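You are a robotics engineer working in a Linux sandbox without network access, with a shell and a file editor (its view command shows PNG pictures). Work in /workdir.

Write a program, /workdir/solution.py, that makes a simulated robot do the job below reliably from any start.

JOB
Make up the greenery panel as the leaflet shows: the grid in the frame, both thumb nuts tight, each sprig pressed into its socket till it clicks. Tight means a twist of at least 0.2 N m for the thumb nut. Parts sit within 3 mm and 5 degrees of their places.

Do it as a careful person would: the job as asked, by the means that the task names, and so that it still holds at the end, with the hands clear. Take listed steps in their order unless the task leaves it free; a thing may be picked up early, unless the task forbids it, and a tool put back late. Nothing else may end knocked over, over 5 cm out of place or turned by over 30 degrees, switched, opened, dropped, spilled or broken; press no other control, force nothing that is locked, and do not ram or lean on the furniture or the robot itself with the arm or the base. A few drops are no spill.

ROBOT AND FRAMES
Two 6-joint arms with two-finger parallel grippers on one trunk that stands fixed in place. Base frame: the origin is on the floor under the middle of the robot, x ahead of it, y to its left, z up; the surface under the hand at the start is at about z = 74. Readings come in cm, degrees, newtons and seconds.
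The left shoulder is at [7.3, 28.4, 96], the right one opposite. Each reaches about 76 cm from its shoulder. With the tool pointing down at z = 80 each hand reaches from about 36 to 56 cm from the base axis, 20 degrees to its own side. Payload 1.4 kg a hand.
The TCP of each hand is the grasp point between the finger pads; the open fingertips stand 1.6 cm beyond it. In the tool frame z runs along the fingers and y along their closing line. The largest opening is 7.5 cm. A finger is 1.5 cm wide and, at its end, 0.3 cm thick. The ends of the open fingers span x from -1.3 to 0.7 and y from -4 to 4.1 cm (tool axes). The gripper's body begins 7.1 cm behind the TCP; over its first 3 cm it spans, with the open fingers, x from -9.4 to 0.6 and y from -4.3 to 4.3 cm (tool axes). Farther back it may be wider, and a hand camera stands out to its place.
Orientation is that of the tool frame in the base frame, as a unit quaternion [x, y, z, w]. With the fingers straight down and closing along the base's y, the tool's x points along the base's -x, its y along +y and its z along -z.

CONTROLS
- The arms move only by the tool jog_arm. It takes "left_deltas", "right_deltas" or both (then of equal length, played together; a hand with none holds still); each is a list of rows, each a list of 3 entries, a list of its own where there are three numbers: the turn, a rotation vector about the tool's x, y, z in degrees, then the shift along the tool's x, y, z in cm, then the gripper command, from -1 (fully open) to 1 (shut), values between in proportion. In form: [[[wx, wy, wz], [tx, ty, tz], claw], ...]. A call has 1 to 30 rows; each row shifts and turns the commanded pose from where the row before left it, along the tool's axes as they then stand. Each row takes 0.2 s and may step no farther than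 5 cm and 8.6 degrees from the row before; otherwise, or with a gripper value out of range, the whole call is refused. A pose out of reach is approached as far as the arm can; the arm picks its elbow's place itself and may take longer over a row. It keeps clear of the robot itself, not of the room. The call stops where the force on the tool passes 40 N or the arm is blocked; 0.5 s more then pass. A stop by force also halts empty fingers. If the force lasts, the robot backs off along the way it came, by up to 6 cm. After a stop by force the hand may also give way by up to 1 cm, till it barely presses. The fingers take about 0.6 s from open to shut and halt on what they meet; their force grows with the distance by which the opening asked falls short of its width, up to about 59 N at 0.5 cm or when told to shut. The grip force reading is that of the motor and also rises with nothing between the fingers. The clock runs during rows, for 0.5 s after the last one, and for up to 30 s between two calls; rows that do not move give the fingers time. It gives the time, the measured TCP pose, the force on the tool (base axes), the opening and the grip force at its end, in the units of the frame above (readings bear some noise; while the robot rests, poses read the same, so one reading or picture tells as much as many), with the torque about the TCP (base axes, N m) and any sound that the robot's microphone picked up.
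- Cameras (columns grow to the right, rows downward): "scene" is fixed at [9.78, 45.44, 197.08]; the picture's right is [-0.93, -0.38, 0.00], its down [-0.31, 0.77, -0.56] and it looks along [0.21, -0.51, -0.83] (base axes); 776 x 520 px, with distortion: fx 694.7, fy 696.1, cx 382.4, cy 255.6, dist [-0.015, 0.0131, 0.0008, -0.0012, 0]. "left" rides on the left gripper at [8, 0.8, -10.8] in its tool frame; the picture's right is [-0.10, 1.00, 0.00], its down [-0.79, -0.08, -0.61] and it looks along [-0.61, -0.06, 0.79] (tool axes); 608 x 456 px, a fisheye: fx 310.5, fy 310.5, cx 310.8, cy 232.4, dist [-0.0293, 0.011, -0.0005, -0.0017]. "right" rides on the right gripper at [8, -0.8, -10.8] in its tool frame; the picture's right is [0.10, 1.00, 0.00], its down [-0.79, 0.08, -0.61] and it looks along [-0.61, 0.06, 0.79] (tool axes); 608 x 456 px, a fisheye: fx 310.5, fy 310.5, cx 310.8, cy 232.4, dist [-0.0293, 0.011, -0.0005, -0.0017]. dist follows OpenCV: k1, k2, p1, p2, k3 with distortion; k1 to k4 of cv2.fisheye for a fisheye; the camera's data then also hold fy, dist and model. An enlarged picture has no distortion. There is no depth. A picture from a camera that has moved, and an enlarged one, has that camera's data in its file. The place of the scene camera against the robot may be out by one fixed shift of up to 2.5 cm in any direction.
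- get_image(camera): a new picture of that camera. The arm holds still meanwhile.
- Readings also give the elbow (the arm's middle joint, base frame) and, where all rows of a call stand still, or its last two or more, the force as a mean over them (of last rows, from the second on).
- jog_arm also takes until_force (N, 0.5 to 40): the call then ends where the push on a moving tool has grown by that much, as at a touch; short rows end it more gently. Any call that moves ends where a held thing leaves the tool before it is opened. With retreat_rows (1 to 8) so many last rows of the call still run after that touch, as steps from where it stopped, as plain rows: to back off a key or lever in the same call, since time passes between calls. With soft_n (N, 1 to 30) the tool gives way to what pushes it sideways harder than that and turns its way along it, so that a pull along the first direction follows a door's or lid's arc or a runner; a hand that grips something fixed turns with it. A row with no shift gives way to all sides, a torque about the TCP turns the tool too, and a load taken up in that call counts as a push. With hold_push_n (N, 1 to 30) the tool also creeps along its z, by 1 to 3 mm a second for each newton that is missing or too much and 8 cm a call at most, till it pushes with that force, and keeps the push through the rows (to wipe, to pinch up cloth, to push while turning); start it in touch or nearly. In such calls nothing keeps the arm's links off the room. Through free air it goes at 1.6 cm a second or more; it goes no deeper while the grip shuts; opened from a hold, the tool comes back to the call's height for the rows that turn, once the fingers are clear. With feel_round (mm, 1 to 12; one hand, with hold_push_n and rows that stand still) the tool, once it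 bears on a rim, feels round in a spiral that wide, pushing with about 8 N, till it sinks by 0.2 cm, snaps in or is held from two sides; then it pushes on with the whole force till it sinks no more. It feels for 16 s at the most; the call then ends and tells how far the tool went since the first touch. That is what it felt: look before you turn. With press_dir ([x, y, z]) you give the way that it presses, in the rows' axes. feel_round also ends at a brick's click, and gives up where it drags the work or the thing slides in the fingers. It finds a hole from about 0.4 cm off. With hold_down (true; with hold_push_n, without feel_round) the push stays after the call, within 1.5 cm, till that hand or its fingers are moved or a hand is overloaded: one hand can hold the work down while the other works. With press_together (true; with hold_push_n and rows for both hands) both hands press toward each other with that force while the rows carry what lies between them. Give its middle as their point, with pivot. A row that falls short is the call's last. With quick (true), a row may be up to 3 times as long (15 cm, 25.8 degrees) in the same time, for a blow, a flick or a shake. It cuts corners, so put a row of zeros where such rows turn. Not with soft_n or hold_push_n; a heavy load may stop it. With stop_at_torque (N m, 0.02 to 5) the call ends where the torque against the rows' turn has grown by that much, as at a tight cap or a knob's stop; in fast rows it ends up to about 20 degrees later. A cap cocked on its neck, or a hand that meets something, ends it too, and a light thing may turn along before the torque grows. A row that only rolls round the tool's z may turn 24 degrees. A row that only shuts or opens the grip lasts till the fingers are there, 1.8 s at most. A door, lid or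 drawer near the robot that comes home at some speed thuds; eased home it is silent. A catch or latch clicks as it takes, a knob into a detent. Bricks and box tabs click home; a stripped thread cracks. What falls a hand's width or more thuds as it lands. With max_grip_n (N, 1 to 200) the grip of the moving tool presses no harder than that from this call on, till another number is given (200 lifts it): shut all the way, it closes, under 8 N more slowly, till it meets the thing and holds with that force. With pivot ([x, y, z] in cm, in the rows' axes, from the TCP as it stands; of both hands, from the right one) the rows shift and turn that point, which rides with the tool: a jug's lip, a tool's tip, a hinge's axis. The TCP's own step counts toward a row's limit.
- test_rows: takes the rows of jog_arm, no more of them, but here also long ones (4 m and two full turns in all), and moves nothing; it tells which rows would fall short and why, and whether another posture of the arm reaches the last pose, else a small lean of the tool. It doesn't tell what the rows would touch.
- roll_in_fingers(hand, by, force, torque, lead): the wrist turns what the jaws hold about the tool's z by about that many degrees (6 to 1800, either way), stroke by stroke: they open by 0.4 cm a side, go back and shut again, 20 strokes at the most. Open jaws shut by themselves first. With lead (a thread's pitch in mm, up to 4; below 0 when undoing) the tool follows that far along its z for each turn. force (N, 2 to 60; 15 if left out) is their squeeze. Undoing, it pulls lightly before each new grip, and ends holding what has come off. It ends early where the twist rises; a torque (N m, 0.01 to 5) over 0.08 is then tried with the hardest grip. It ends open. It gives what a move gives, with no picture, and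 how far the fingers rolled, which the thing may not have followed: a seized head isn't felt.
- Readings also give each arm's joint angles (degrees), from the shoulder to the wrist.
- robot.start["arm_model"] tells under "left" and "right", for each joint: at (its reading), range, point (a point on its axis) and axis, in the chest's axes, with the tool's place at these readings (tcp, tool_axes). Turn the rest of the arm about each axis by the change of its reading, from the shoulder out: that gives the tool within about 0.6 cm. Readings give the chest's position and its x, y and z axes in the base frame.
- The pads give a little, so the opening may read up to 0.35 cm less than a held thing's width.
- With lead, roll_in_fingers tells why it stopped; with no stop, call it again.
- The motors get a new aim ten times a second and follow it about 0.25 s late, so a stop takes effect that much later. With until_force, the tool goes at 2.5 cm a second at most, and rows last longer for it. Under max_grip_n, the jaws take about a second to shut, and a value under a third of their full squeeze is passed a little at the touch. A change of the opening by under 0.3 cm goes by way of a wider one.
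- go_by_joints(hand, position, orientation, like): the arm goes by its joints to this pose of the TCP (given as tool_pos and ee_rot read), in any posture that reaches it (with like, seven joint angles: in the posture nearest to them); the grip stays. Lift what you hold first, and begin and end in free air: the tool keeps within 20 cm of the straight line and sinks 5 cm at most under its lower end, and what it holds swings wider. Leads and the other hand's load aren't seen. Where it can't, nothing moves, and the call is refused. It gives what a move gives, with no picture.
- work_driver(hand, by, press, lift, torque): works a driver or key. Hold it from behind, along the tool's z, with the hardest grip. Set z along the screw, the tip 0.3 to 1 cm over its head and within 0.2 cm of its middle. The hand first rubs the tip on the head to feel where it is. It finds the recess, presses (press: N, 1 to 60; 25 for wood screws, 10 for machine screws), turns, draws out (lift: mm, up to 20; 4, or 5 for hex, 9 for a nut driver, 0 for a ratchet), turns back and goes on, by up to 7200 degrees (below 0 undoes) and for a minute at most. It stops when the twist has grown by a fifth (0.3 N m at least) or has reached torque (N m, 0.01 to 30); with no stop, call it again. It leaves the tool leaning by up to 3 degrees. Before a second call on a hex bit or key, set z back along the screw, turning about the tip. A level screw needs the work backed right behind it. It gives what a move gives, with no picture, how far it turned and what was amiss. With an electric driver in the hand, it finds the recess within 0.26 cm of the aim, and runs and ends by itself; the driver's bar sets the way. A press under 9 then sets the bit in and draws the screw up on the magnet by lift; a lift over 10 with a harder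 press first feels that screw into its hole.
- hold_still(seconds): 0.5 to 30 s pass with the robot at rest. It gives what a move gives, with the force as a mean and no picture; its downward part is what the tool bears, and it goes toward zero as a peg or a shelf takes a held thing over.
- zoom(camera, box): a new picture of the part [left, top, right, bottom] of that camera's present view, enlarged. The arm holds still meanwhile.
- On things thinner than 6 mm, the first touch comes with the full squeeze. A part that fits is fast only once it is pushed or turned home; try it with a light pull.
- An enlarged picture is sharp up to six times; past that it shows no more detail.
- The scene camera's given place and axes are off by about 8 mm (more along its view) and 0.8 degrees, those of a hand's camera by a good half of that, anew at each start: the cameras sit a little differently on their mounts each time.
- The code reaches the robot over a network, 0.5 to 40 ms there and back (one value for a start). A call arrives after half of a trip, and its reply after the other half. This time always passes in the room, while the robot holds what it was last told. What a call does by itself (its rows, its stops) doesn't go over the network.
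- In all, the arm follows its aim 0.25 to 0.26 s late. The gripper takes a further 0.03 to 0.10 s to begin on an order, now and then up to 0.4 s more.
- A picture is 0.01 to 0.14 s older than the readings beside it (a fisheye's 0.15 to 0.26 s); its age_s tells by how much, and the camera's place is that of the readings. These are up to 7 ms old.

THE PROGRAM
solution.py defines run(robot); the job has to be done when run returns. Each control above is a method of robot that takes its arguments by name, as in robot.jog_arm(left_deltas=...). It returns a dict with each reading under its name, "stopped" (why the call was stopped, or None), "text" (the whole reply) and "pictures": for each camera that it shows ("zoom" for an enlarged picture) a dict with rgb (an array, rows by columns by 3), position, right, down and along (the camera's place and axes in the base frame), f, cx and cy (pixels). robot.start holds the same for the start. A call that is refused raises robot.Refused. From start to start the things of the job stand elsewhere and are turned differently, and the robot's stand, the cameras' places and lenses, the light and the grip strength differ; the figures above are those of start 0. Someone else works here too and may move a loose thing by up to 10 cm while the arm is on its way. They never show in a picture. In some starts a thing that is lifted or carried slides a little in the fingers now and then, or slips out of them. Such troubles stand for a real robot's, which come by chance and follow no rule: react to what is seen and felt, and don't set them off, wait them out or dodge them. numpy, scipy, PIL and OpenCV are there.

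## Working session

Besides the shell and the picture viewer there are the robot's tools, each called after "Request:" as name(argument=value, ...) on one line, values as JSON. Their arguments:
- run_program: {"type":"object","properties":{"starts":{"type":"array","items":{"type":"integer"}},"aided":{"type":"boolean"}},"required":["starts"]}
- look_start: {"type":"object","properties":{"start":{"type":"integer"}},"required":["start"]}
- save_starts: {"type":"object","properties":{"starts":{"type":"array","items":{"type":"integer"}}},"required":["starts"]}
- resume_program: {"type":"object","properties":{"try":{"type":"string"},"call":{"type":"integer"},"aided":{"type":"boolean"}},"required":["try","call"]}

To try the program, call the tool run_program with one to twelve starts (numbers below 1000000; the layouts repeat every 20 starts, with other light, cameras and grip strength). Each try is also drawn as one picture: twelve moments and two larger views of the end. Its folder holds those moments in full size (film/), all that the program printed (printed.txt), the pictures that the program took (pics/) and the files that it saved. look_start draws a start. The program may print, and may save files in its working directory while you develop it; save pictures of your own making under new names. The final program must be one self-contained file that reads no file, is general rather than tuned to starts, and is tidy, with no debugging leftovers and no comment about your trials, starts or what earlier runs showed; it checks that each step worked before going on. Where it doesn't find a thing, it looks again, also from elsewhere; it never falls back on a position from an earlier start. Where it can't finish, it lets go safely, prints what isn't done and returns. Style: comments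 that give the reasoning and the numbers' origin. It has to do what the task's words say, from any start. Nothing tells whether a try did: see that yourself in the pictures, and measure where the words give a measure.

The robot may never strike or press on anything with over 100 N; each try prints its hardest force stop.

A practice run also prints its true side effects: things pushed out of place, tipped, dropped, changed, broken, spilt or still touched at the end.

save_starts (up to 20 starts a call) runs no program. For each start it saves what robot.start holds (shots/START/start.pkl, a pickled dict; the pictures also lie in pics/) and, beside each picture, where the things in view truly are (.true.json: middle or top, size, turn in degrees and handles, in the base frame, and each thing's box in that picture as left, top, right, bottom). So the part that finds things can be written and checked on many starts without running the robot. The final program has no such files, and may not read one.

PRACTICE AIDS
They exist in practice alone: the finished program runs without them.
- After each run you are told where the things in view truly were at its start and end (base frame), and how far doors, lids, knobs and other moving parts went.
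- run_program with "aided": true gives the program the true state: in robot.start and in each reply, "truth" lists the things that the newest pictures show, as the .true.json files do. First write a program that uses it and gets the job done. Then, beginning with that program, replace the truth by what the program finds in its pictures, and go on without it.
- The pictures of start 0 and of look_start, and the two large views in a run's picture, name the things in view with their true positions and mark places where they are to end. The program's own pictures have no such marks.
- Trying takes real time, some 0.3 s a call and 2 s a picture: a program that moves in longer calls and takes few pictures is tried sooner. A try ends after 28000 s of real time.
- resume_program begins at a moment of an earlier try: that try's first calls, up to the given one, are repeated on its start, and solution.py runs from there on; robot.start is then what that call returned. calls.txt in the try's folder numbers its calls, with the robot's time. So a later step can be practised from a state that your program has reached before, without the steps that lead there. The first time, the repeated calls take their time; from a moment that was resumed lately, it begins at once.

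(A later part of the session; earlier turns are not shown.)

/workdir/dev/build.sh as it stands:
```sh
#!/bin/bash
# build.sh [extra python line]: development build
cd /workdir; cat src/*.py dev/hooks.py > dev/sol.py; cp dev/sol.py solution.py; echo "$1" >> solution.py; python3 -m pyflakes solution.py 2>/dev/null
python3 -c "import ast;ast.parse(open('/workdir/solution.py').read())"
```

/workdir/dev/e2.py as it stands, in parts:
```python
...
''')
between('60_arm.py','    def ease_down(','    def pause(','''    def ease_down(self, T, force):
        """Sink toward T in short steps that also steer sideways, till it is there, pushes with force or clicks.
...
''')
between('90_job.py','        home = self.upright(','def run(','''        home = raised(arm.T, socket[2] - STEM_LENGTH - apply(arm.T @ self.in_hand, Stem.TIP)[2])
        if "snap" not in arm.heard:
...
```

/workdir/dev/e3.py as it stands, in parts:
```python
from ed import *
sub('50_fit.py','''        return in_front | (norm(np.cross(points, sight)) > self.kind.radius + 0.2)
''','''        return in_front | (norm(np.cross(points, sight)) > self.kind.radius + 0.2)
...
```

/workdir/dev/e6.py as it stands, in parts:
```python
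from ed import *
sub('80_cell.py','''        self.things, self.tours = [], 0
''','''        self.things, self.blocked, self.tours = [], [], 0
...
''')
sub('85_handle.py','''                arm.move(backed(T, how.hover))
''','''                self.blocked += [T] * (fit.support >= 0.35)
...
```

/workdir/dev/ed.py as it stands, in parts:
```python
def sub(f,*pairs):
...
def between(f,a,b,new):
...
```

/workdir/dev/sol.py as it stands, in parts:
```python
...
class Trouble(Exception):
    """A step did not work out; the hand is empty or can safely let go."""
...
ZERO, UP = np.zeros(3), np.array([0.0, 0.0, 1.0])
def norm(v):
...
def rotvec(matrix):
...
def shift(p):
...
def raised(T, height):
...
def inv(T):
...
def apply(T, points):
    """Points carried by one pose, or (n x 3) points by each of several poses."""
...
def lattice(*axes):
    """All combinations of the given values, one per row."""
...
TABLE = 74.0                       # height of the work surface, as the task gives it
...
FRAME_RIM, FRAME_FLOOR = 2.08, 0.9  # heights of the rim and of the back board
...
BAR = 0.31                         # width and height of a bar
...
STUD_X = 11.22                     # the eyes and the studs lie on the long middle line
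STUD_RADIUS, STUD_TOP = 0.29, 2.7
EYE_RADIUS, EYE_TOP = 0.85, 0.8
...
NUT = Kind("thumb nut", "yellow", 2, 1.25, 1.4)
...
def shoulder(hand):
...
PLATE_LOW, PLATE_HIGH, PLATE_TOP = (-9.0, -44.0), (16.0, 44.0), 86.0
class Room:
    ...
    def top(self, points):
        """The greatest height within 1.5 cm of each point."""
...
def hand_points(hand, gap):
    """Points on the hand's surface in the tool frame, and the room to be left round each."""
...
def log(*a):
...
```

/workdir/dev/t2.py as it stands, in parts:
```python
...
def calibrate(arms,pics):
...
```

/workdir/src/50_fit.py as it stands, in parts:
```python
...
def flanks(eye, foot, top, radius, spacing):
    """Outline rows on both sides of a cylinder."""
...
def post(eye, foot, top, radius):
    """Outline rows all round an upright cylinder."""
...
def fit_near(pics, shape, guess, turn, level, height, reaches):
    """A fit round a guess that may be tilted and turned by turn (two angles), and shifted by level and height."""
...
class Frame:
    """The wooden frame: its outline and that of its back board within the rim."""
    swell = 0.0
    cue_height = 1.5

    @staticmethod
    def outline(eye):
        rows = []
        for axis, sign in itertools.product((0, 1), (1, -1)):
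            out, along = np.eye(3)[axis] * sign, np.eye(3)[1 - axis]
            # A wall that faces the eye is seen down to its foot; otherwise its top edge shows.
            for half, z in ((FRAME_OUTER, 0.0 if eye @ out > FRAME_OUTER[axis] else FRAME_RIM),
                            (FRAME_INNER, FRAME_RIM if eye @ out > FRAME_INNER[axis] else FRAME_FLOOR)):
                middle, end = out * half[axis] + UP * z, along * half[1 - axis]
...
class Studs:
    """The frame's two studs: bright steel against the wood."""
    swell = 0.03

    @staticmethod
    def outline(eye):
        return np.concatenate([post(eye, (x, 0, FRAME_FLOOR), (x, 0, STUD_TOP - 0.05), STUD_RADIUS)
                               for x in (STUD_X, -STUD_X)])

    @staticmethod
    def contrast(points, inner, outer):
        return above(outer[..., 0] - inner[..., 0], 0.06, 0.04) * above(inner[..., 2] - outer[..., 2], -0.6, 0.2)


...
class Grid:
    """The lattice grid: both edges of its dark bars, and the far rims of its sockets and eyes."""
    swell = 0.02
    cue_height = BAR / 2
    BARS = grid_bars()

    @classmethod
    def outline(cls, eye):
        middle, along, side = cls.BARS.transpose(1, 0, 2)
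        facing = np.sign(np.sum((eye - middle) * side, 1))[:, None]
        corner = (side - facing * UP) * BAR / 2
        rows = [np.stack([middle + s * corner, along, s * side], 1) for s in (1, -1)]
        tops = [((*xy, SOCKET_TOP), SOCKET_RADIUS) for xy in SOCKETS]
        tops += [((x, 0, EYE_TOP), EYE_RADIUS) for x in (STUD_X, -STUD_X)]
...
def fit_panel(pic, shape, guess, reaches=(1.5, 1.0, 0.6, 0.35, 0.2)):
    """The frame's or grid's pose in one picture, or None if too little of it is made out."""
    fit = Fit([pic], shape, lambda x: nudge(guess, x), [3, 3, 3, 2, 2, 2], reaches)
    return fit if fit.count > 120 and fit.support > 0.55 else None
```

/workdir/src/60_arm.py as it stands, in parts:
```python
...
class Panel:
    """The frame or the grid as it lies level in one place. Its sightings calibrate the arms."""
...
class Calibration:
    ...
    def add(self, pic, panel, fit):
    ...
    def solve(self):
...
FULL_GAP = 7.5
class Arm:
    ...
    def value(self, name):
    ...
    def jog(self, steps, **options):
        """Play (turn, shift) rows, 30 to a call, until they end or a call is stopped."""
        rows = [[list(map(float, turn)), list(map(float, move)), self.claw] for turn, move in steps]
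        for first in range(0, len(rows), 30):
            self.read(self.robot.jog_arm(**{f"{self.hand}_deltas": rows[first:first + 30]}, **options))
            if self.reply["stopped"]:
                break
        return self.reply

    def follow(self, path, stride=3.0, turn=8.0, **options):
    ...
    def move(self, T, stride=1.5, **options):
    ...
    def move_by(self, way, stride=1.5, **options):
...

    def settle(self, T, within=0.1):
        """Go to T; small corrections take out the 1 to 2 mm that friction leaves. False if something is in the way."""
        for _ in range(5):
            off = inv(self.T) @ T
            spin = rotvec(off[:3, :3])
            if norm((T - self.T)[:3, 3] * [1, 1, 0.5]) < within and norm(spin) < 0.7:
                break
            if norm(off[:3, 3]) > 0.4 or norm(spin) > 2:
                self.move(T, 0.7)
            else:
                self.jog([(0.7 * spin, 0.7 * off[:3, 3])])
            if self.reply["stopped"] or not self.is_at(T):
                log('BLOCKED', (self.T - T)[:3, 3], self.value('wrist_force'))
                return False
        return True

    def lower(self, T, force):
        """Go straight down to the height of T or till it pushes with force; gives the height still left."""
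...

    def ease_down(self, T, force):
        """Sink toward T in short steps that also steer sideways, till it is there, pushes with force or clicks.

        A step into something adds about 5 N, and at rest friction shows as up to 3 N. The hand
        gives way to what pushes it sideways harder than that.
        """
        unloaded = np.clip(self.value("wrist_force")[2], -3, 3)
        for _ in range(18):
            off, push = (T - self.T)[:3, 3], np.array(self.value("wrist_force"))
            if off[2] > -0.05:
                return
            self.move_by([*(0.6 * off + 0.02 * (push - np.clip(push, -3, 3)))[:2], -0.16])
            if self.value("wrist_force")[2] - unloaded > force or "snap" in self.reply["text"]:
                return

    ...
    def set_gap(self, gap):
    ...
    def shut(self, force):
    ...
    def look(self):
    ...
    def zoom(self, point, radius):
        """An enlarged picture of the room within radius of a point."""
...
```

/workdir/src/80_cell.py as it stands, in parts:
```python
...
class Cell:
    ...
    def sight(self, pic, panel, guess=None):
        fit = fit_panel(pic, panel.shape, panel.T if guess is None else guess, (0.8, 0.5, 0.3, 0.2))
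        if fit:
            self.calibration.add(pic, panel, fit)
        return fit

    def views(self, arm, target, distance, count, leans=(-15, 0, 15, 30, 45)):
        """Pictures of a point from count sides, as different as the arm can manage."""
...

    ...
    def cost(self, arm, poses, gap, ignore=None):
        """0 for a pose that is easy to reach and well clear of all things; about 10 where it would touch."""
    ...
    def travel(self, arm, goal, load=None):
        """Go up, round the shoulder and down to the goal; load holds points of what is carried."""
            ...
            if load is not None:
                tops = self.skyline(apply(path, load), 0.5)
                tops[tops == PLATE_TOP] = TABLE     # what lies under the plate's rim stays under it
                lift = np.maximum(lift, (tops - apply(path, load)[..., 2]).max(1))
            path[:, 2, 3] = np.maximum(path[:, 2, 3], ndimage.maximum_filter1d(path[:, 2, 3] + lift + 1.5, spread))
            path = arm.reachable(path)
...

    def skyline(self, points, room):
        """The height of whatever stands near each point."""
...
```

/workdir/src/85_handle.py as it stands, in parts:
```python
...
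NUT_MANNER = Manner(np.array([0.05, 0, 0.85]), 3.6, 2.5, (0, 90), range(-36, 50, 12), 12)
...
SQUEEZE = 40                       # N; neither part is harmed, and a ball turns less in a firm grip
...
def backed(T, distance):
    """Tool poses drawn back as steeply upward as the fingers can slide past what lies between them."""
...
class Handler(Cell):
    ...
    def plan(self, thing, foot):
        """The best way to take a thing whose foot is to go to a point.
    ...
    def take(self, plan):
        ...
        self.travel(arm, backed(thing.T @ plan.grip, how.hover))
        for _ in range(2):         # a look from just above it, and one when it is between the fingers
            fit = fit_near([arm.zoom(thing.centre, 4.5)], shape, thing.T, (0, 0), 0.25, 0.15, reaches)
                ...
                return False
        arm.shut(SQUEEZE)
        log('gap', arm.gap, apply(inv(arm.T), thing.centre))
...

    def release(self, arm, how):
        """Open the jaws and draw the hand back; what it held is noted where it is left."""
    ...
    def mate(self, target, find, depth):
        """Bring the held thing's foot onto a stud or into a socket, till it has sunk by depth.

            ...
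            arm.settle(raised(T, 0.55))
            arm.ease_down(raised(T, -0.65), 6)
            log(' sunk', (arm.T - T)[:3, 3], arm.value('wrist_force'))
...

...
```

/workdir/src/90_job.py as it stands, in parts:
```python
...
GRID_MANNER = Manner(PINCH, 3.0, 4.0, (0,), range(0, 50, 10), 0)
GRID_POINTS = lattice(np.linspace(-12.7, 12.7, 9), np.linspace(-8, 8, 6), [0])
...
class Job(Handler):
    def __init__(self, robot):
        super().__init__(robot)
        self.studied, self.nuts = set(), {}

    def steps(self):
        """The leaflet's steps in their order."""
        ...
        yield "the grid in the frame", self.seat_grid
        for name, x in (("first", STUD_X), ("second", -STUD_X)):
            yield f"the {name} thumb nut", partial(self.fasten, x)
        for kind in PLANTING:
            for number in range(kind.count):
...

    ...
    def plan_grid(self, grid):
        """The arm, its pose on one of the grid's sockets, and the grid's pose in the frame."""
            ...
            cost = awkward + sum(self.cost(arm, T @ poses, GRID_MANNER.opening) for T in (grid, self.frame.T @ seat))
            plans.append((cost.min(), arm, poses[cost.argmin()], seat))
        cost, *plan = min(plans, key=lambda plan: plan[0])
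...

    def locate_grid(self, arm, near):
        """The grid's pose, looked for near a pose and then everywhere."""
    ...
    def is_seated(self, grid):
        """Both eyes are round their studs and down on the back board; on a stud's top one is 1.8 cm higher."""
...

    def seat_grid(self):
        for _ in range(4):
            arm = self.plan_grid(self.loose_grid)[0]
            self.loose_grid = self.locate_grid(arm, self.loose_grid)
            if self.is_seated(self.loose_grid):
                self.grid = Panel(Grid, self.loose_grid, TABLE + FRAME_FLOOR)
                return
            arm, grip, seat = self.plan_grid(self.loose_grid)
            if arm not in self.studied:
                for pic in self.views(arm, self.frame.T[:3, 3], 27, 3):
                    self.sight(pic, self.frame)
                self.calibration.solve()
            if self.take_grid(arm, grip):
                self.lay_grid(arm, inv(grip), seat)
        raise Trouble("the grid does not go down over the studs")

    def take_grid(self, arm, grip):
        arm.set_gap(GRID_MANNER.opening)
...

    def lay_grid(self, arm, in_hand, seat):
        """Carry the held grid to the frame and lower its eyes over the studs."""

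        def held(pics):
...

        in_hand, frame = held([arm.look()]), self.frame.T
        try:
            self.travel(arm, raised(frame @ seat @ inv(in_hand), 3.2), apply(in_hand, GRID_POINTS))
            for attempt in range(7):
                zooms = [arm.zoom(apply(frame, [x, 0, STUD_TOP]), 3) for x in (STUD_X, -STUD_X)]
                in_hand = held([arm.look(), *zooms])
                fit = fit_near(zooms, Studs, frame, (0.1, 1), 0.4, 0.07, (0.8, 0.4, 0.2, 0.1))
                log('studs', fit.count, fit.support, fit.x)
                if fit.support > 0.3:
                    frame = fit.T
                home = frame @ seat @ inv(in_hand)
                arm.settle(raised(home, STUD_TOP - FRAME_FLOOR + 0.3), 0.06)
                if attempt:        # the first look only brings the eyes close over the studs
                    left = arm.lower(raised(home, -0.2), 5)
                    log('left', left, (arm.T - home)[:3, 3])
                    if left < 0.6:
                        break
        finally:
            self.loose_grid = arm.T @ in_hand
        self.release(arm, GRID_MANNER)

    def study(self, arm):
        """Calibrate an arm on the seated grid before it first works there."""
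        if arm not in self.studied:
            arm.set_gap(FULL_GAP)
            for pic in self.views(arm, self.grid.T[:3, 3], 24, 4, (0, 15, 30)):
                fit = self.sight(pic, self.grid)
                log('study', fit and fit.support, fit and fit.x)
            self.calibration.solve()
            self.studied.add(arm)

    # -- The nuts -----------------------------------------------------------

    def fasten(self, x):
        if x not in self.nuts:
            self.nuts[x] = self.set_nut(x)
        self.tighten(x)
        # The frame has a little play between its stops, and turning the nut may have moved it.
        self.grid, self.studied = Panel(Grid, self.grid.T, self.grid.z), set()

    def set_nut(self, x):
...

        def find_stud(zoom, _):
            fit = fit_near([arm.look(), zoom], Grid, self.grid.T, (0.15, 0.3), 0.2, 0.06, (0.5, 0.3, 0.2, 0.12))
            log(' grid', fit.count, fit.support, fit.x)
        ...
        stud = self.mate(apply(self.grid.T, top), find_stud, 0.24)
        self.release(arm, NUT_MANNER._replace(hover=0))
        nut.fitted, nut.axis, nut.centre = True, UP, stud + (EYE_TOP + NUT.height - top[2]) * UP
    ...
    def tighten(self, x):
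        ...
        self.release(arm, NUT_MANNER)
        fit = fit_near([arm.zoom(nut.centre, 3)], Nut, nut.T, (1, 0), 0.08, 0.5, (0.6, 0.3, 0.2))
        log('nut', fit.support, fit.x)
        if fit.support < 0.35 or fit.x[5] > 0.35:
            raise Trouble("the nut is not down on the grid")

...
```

View /workdir/view/a.png

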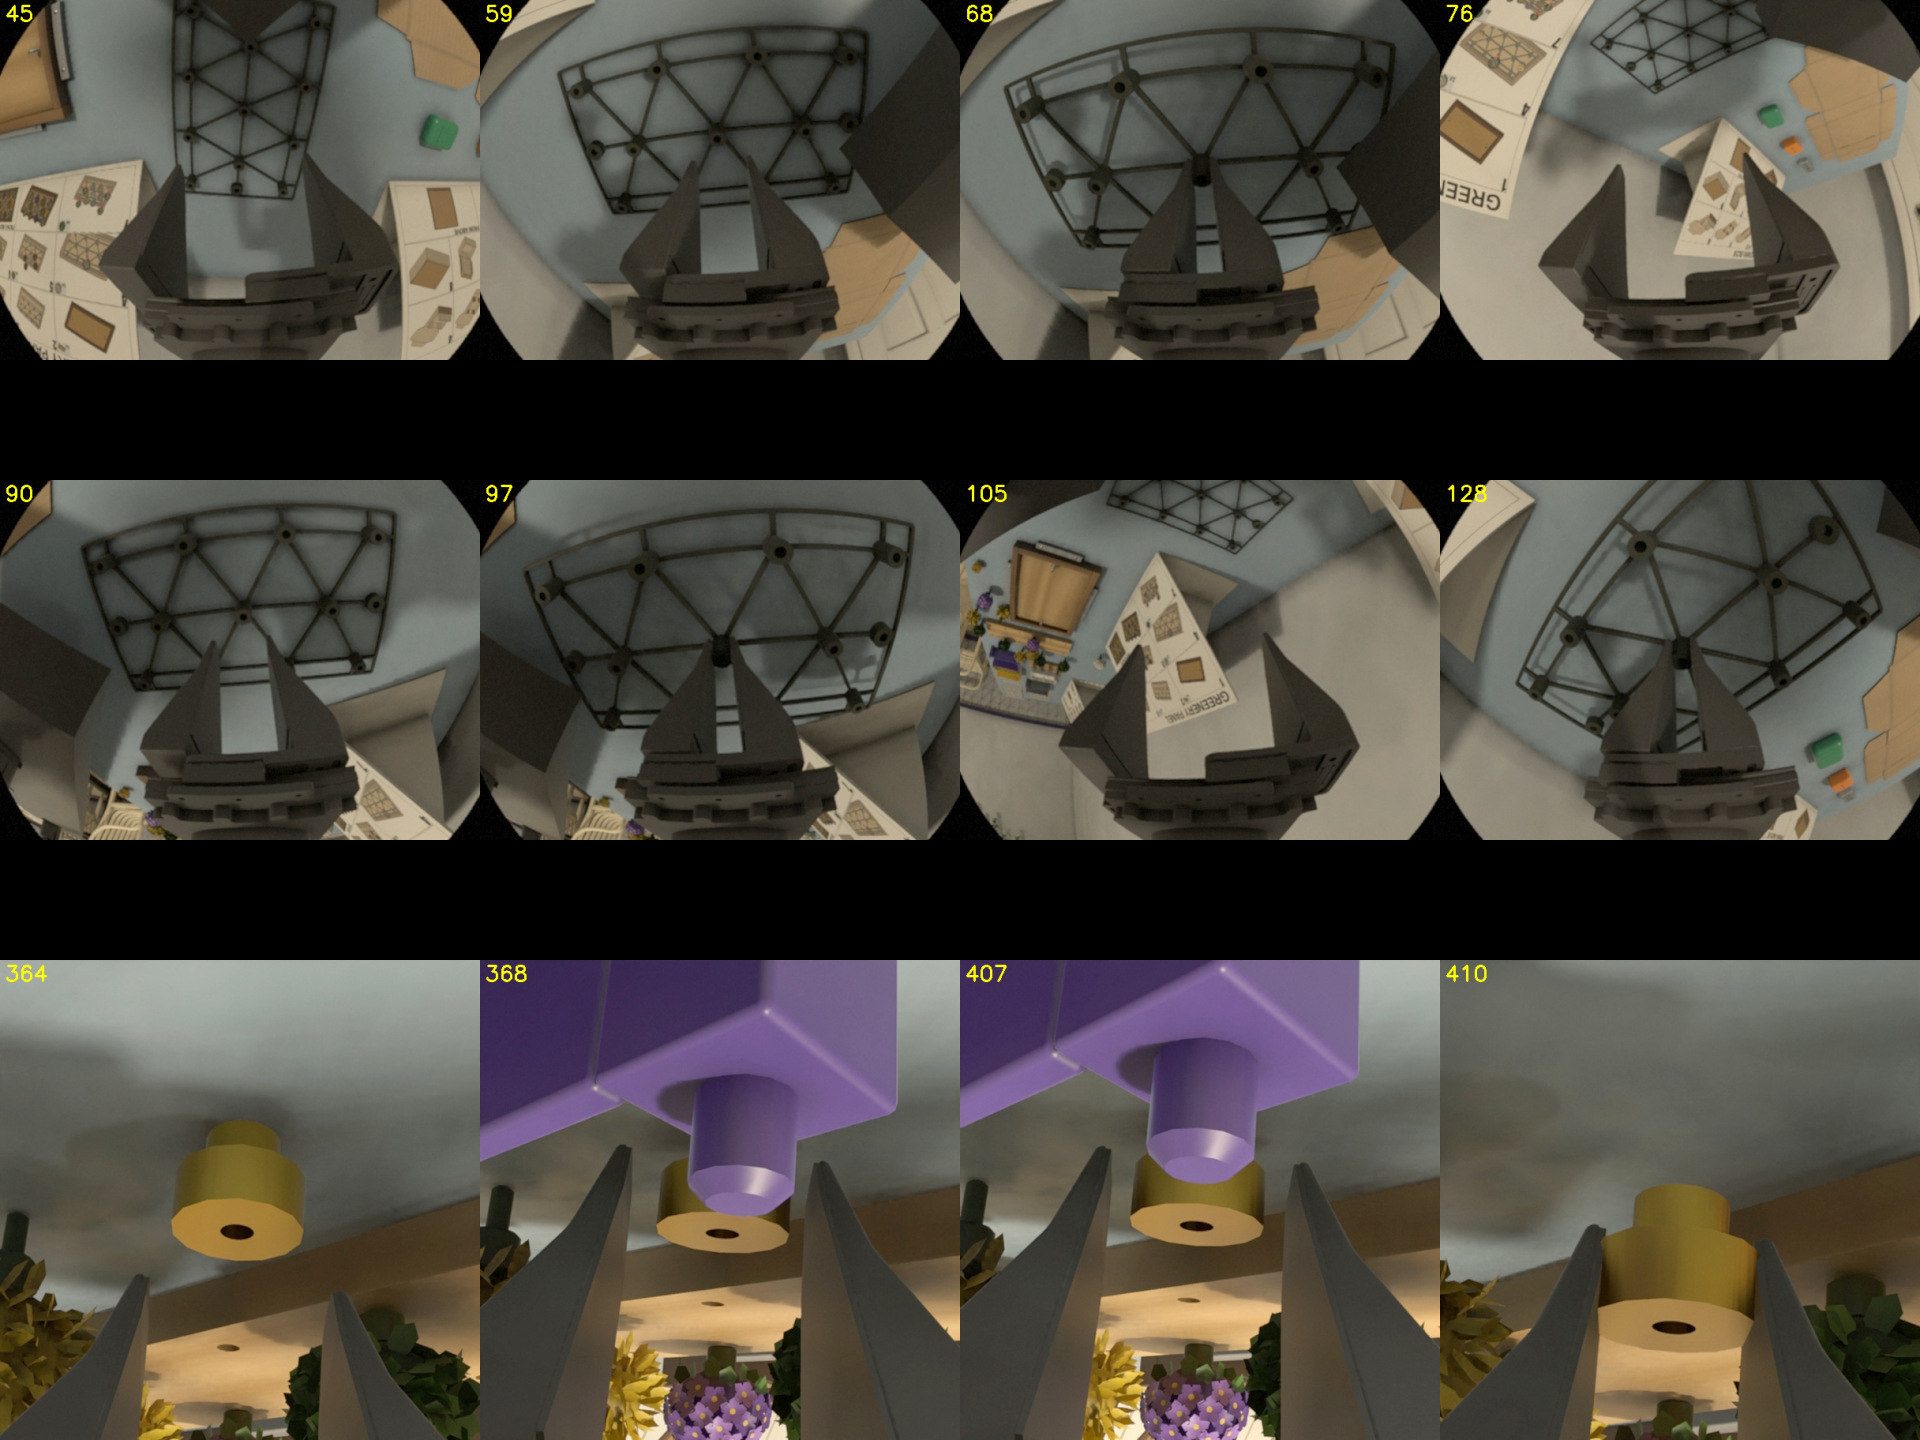

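```bash
cd /workdir/dev; cat > e7.py <<'E'
from ed import *
sub('50_fit.py','''    """The frame's two studs: bright steel against the wood."""''',
'''    """The flanks of the frame's two studs, bright steel against the wood; the held grid hides their ends."""''',
'''        return np.concatenate([post(eye, (x, 0, FRAME_FLOOR), (x, 0, STUD_TOP - 0.05), STUD_RADIUS)
                               for x in (STUD_X, -STUD_X)])
''','''        feet = np.array([(x, 0, FRAME_FLOOR + 0.1) for x in (STUD_X, -STUD_X)])
        return np.concatenate([flanks(eye, foot, foot + 1.4 * UP, STUD_RADIUS, 0.05) for foot in feet])
''','fit.count > 120 and fit.support > 0.55','fit.count > 120 and fit.support > shape.least_support',
'''    cue_height = 1.5
''','''    cue_height = 1.5
    least_support = 0.55
''','''    cue_height = BAR / 2
''','''    cue_height = BAR / 2
    least_support = 0.45           # in the frame, the rim hides some of the outer bars
''')
sub('60_arm.py','''            if self.reply["stopped"]:
                break
        return self.reply
''','''            if "left the tool" in (self.reply["stopped"] or ""):
                raise Trouble(f"what the {self.hand} hand held has slipped out")
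            if self.reply["stopped"]:
                break
        return self.reply
''','def settle(self, T, within=0.1):','def settle(self, T, within=0.1, degrees=0.7):','norm(spin) < 0.7','norm(spin) < degrees',
'''    def ease_down(self''','''    def feel_down(self, T):
        """Lower toward T, feeling round for the way in if it bears too early; gives the height still left."""
        if self.lower(T, 5) > 0.6:
            self.jog([(ZERO, ZERO)] * 2, hold_push_n=4, feel_round=3, press_dir=(-self.T[2, :3]).tolist())
        return self.T[2, 3] - T[2, 3]

    def ease_down(self''')
sub('80_cell.py','''        fit = fit_panel(pic, panel.shape, panel.T if guess is None else guess, (0.8, 0.5, 0.3, 0.2))
''','''        guess = panel.T if guess is None else guess
        fit = fit_panel(pic, panel.shape, guess, (0.8, 0.5, 0.3, 0.2)) or fit_panel(pic, panel.shape, guess)
''','''                tops = self.skyline(apply(path, load), 0.5)
                tops[tops == PLATE_TOP] = TABLE     # what lies under the plate's rim stays under it
                lift = np.maximum(lift, (tops - apply(path, load)[..., 2]).max(1))
''','''                at = apply(path, load)
                lift = np.maximum(lift, (self.skyline(at, 0.5) - at[..., 2]).max(1))
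''')
between('85_handle.py','''        for _ in range(2):         # a look from just''','''        arm.shut(SQUEEZE)''',
'''        for hovering in (True, False):     # a look from just above it, and one when it is between the fingers
            fit = fit_near([arm.zoom(thing.centre, 4.5)], shape, thing.T, (0, 0), 0.25, 0.15, reaches)
            log('take', fit.support, fit.x[3:])
            if fit.support > 0.35:
                thing.centre = fit.T[:3, 3]
            elif hovering:
                return False
            T = thing.T @ plan.grip
            T = raised(T, max(0, TABLE + 0.2 - apply(T, hand_points(arm.hand, how.opening)[0])[:, 2].min()))
            if not arm.settle(T):
                self.blocked.append(T)
                arm.move(backed(T, how.hover))
                return False
''')
sub('85_handle.py','arm.ease_down(raised(T, -0.65), 6)','arm.ease_down(raised(T, -0.65), 7)')
sub('90_job.py','''        for name, x in (("first", STUD_X), ("second", -STUD_X)):
            yield f"the {name} thumb nut", partial(self.fasten, x)
''','''        for number in range(NUT.count):
            yield f"{NUT.name} {number + 1}", partial(self.fasten, number)
''','''    def fasten(self, x):
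''','''    def fasten(self, number):
        """Most parts lie to the right, so the stud farther from there gets the first choice of nuts."""
        x = sorted((STUD_X, -STUD_X), key=lambda x: -norm(apply(self.grid.T, [x, 0, 0]) - shoulder("right")))[number]
''','''            plans.append((cost.min(), arm, poses''','''            plans.append((cost.min() + 2 * (arm is not self.layer), arm, poses''',
'''        self.studied, self.nuts = set(), {}
''','''        self.studied, self.nuts = set(), {}
        self.layer = None          # the arm that is calibrated on the frame and lays the grid
''')
between('90_job.py','''    def seat_grid(self):''','''    def take_grid''','''    def seat_grid(self):
        for _ in range(4):
            self.loose_grid = self.locate_grid(self.layer or self.plan_grid(self.loose_grid)[0], self.loose_grid)
            if self.is_seated(self.loose_grid):
                self.grid = Panel(Grid, self.loose_grid, TABLE + FRAME_FLOOR)
                return
            arm, grip, seat = self.plan_grid(self.loose_grid)
            if arm is not self.layer:
                self.calibrate(arm, self.frame, 27, (-15, 0, 15, 30, 45))
                self.layer = arm
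            if self.take_grid(arm, grip):
                self.lay_grid(arm, inv(grip), seat)
        raise Trouble("the grid does not go down over the studs")

''')
between('90_job.py','''        in_hand, frame = held([arm.look()]), self.frame.T''','''    # -- The nuts''','''        in_hand, frame = held([arm.look()]), self.frame.T
        try:
            self.draw_out(arm, apply(arm.T @ in_hand, GRID_POINTS))
            self.travel(arm, raised(frame @ seat @ inv(in_hand), 3.2), apply(in_hand, GRID_POINTS))
            for attempt in range(8):
                zooms = [arm.zoom(apply(frame, [x, 0, STUD_TOP]), 3) for x in (STUD_X, -STUD_X)]
                in_hand = held([arm.look(), *zooms])
                # Two lines of sight fix the studs' place; their direction is known from the whole frame.
                fit = fit_near(zooms, Studs, self.frame.T, (0, 0.1), 0.3, 0, (0.7, 0.4, 0.2, 0.1))
                log('studs', fit.count, fit.support, fit.x)
                if fit.support > 0.3:
                    frame = fit.T
                home = frame @ seat @ inv(in_hand)
                arm.settle(raised(home, STUD_TOP - FRAME_FLOOR + 0.3), 0.06, 0.25)
                log('settled', rotvec((arm.T @ inv(home))[:3, :3]), (arm.T - home)[:3, 3])
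                # Every other look only brings the eyes close over the studs.
                if attempt % 2 and arm.feel_down(raised(home, -0.2)) < 0.6:
                    break
        finally:
            self.loose_grid = arm.T @ in_hand
        log('left', (arm.T - home)[:3, 3], arm.value('wrist_force'), arm.reply['stopped'])
        self.release(arm, GRID_MANNER)

    def draw_out(self, arm, points):
        """Bring the held grid out from under the robot's base plate, by the shortest way that leaves it room."""
        if self.room.top(points).max() >= PLATE_TOP:
            ways = lattice(range(-14, 15), range(-14, 15), [0])
            moved = points + ways[:, None]
            clash = np.maximum(self.skyline(moved, 0.5) - moved[..., 2], 0).max(1).reshape(29, 29)
            arm.move_by(ways[np.argmin(5 * ndimage.maximum_filter(clash, 3).ravel() + norm(ways))])

    def study(self, arm):
        """Calibrate an arm on the seated grid before it first works there."""
        if arm not in self.studied:
            self.calibrate(arm, self.grid, 24, (0, 15, 30))
            self.studied.add(arm)

    def on_grid(self, arm, zoom, point):
        """Where a point of the seated grid lies, as the hand's camera sees it now."""
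        fit = fit_near([arm.look(), zoom], Grid, self.grid.T, (0.15, 0.3), 0.2, 0.06, (0.5, 0.3, 0.2, 0.12))
        log(' grid', fit.count, fit.support, fit.x)
        return apply(fit.T, point)

''')
between('90_job.py','''
        def find_stud(zoom, _):''','''        self.release(arm, NUT_MANNER._replace''','''        stud = self.mate(apply(self.grid.T, top), lambda zoom, _: self.on_grid(arm, zoom, top), 0.24)
''')
sub('90_job.py','''        fit = fit_near([arm.zoom(nut.centre, 3)], Nut, nut.T, (1, 0), 0.08, 0.5, (0.6, 0.3, 0.2))
''','''        zoom = arm.zoom(nut.centre, 4)
        seat = shift(self.on_grid(arm, zoom, [x, 0, EYE_TOP + NUT.height]))
        fit = fit_near([zoom], Nut, seat, (1, 0), 0.01, 0.5, (0.6, 0.3, 0.2))
''','''fit.x[5] > 0.35:
''','''fit.x[5] > 0.45:      # at the start of its thread it is 0.63 cm higher
''')
sub('80_cell.py','''    def views(self''','''    def calibrate(self, arm, panel, distance, leans):
        arm.set_gap(FULL_GAP)
        for pic in self.views(arm, panel.T[:3, 3], distance, 4, leans):
            fit = self.sight(pic, panel)
            log('study', fit and fit.support, fit and fit.x)
            if fit:
                self.calibration.solve()

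    def views(self''')
E
python3 e7.py; cd ..; dev/build.sh "STEP_CALLS=400"
```

```text
(no output)
```

Request:
run_program(starts=[34,36,39])

```text
start 34: the program ran to its end; ended at 1209 s after 846 calls; force stops 0; side effects: none; picture: runs/028_start34/film.png
truly, at the start (base frame, cm): lattice grid middle [46.1, 26.2, 74.9], turned -106.0 degrees; thumb nut middle [30.0, 1.8, 75.0], turned 99.0 degrees; thumb nut middle [34.8, 7.7, 75.0], turned 103.0 degrees; boxwood sprig middle [53.3, -45.2, 76.7], turned -82.0 degrees; purple flower sprig middle [51.7, -26.5, 75.7], turned 117.0 degrees; yellow grass sprig middle [28.2, -22.7, 76.7], turned -20.0 degrees; boxwood sprig middle [61.4, -42.3, 76.7], turned -100.0 degrees; yellow grass sprig middle [44.5, -38.6, 76.7], turned -98.0 degrees; white flower sprig middle [30.8, -44.8, 76.7], turned 70.0 degrees; yellow grass sprig middle [73.9, -34.3, 76.7], turned -168.0 degrees; boxwood sprig middle [31.7, -36.3, 77.1], turned -90.0 degrees; yellow grass sprig middle [44.5, -44.9, 76.7], turned -97.0 degrees; purple flower sprig middle [38.8, -27.1, 76.7], turned -46.0 degrees; boxwood sprig middle [59.9, -27.2, 76.7], turned -50.0 degrees; sprig holder middle [45.2, -33.0, 74.8], turned -90.0 degrees; wall frame middle [49.2, -8.0, 75.3], turned -90.0 degrees
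truly, at the end (base frame, cm): lattice grid middle [49.2, -8.0, 75.8], turned -90.0 degrees; thumb nut middle [49.1, -19.2, 76.7], turned 142.0 degrees; thumb nut middle [49.3, 3.2, 76.7], turned 173.0 degrees; boxwood sprig middle [55.0, -18.2, 78.3], turned 28.0 degrees; purple flower sprig middle [55.1, -4.6, 78.3], turned 75.0 degrees; yellow grass sprig middle [55.1, -11.4, 78.3], turned 70.0 degrees; boxwood sprig middle [43.4, 2.3, 78.3], turned -10.0 degrees; yellow grass sprig middle [49.2, -14.8, 78.3], turned -97.0 degrees; white flower sprig middle [49.2, -8.0, 78.3], turned -140.0 degrees; yellow grass sprig middle [43.3, -4.5, 78.3], turned 132.0 degrees; boxwood sprig middle [43.2, -18.1, 78.3], turned -100.0 degrees; yellow grass sprig middle [49.3, -1.2, 78.3], turned 13.0 degrees; purple flower sprig middle [43.3, -11.3, 78.3], turned 94.0 degrees; boxwood sprig middle [55.2, 2.2, 78.3], turned -39.0 degrees; brown box right lid wing middle [32.5, 54.9, 74.1], turned to 0.0 degrees (shut 90.0, open 0.0); purple tier middle [35.7, -55.0, 76.5], turned -90.0 degrees
truly, parts that move: brown box lid flap turns from 90 (shut) to 0 (open) degrees: 0 at the start, 0 to 0 on the way, 0 at the end; brown box right lid wing turns from 90 (shut) to 0 (open) degrees: 0 at the start, 0 to 0 on the way, 0 at the end
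The panel is made up.

start 36: the program ran to its end; ended at 1154 s after 818 calls; force stops 0; side effects: none; picture: runs/028_start36/film.png
truly, at the start (base frame, cm): lattice grid middle [52.7, 32.7, 74.9], turned 76.0 degrees; thumb nut middle [31.6, 13.1, 75.0], turned 62.0 degrees; thumb nut middle [31.4, -14.4, 75.0], turned 23.0 degrees; boxwood sprig middle [37.4, -30.5, 77.1], turned -91.0 degrees; purple flower sprig middle [42.9, -24.0, 77.1], turned 111.0 degrees; yellow grass sprig middle [52.6, -38.8, 76.7], turned 43.0 degrees; boxwood sprig middle [53.5, -30.9, 77.1], turned -91.0 degrees; yellow grass sprig middle [67.7, -34.2, 76.7], turned 42.0 degrees; white flower sprig middle [35.8, -19.2, 76.8], turned -100.0 degrees; yellow grass sprig middle [59.1, -24.4, 77.1], turned -91.0 degrees; boxwood sprig middle [44.1, -36.6, 76.7], turned 101.0 degrees; yellow grass sprig middle [35.7, -38.2, 76.7], turned 60.0 degrees; purple flower sprig middle [63.4, -7.0, 76.7], turned -79.0 degrees; boxwood sprig middle [53.7, -24.3, 77.1], turned -91.0 degrees; yellow tier middle [35.7, -65.0, 76.5], turned -90.0 degrees; purple tier middle [35.7, -50.0, 76.5], turned -90.0 degrees
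truly, at the end (base frame, cm): lattice grid middle [49.3, -3.0, 75.8], turned 90.0 degrees; thumb nut middle [49.3, 8.3, 76.7], turned 110.0 degrees; thumb nut middle [49.2, -14.1, 76.7], turned 89.0 degrees; boxwood sprig middle [43.4, -13.2, 78.3], turned 38.0 degrees; purple flower sprig middle [55.2, 0.4, 78.3], turned 122.0 degrees; yellow grass sprig middle [49.3, 3.8, 78.3], turned 173.0 degrees; boxwood sprig middle [43.4, 7.2, 78.3], turned 7.0 degrees; yellow grass sprig middle [49.3, -9.8, 78.3], turned 83.0 degrees; white flower sprig middle [49.3, -3.0, 78.3], turned 63.0 degrees; yellow grass sprig middle [43.4, 0.4, 78.3], turned -41.0 degrees; boxwood sprig middle [55.2, 7.2, 78.3], turned -119.0 degrees; yellow grass sprig middle [55.2, -6.4, 78.3], turned -171.0 degrees; purple flower sprig middle [43.4, -6.4, 78.3], turned -49.0 degrees; boxwood sprig middle [55.2, -13.2, 78.3], turned -112.0 degrees; purple tier middle [35.7, -50.0, 76.5], turned -90.0 degrees; brown box right lid wing middle [32.5, 59.9, 74.1], turned to 0.0 degrees (shut 90.0, open 0.0)
truly, parts that move: brown box right lid wing turns from 90 (shut) to 0 (open) degrees: 0 at the start, 0 to 0 on the way, 0 at the end; brown box lid flap turns from 90 (shut) to 0 (open) degrees: 0 at the start, 0 to 0 on the way, 0 at the end
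The panel is made up.

start 39: the program ran to its end; ended at 1167 s after 776 calls; force stops 0; side effects: none; picture: runs/028_start39/film.png
truly, at the start (base frame, cm): lattice grid middle [22.1, 48.7, 74.9], turned 40.0 degrees; thumb nut middle [23.7, 3.9, 75.0], turned 178.0 degrees; thumb nut middle [55.9, -18.3, 75.0], turned -75.0 degrees; boxwood sprig middle [51.9, -13.6, 77.1], turned -45.0 degrees; purple flower sprig middle [54.9, -1.3, 77.1], turned -45.0 degrees; yellow grass sprig middle [35.6, -11.2, 76.7], turned 52.0 degrees; boxwood sprig middle [66.6, -8.5, 76.7], turned 122.0 degrees; yellow grass sprig middle [59.5, -5.9, 77.1], turned -45.0 degrees; white flower sprig middle [74.2, 13.3, 76.7], turned 89.0 degrees; yellow grass sprig middle [40.3, -2.0, 76.7], turned 33.0 degrees; boxwood sprig middle [41.6, -16.1, 76.7], turned -74.0 degrees; yellow grass sprig middle [61.4, -14.2, 76.7], turned 33.0 degrees; purple flower sprig middle [32.2, -0.3, 76.7], turned 176.0 degrees; boxwood sprig middle [73.3, -2.0, 76.7], turned 32.0 degrees; wall frame middle [40.4, 15.0, 75.3], turned -45.0 degrees; leaflet middle [58.3, 38.5, 87.3], turned -38.0 degrees
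truly, at the end (base frame, cm): lattice grid middle [40.4, 15.1, 75.8], turned 135.0 degrees; thumb nut middle [32.5, 23.0, 76.7], turned -168.0 degrees; thumb nut middle [48.4, 7.2, 76.7], turned -121.0 degrees; boxwood sprig middle [51.9, -13.6, 77.1], turned -45.0 degrees; purple flower sprig middle [54.9, -1.3, 77.1], turned -45.0 degrees; yellow grass sprig middle [35.6, -11.2, 76.7], turned 52.0 degrees; boxwood sprig middle [66.6, -8.5, 76.7], turned 122.0 degrees; yellow grass sprig middle [59.5, -5.9, 77.1], turned -45.0 degrees; white flower sprig middle [74.2, 13.3, 76.7], turned 89.0 degrees; yellow grass sprig middle [40.3, -2.0, 76.7], turned 33.0 degrees; boxwood sprig middle [41.6, -16.1, 76.7], turned -74.0 degrees; yellow grass sprig middle [61.4, -14.2, 76.7], turned 33.0 degrees; purple flower sprig middle [32.2, -0.3, 76.7], turned 176.0 degrees; boxwood sprig middle [73.3, -2.0, 76.7], turned 32.0 degrees; brown box lid flap middle [-2.0, 47.5, 74.1], turned to 0.0 degrees (shut 90.0, open 0.0); sprig holder middle [55.3, -5.5, 74.8], turned -45.0 degrees
truly, parts that move: brown box lid flap turns from 90 (shut) to 0 (open) degrees: 0 at the start, 0 to 0 on the way, 0 at the end; brown box left lid wing turns from 90 (shut) to 0 (open) degrees: 0 at the start, 0 to 0 on the way, 0 at the end
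aborted
```

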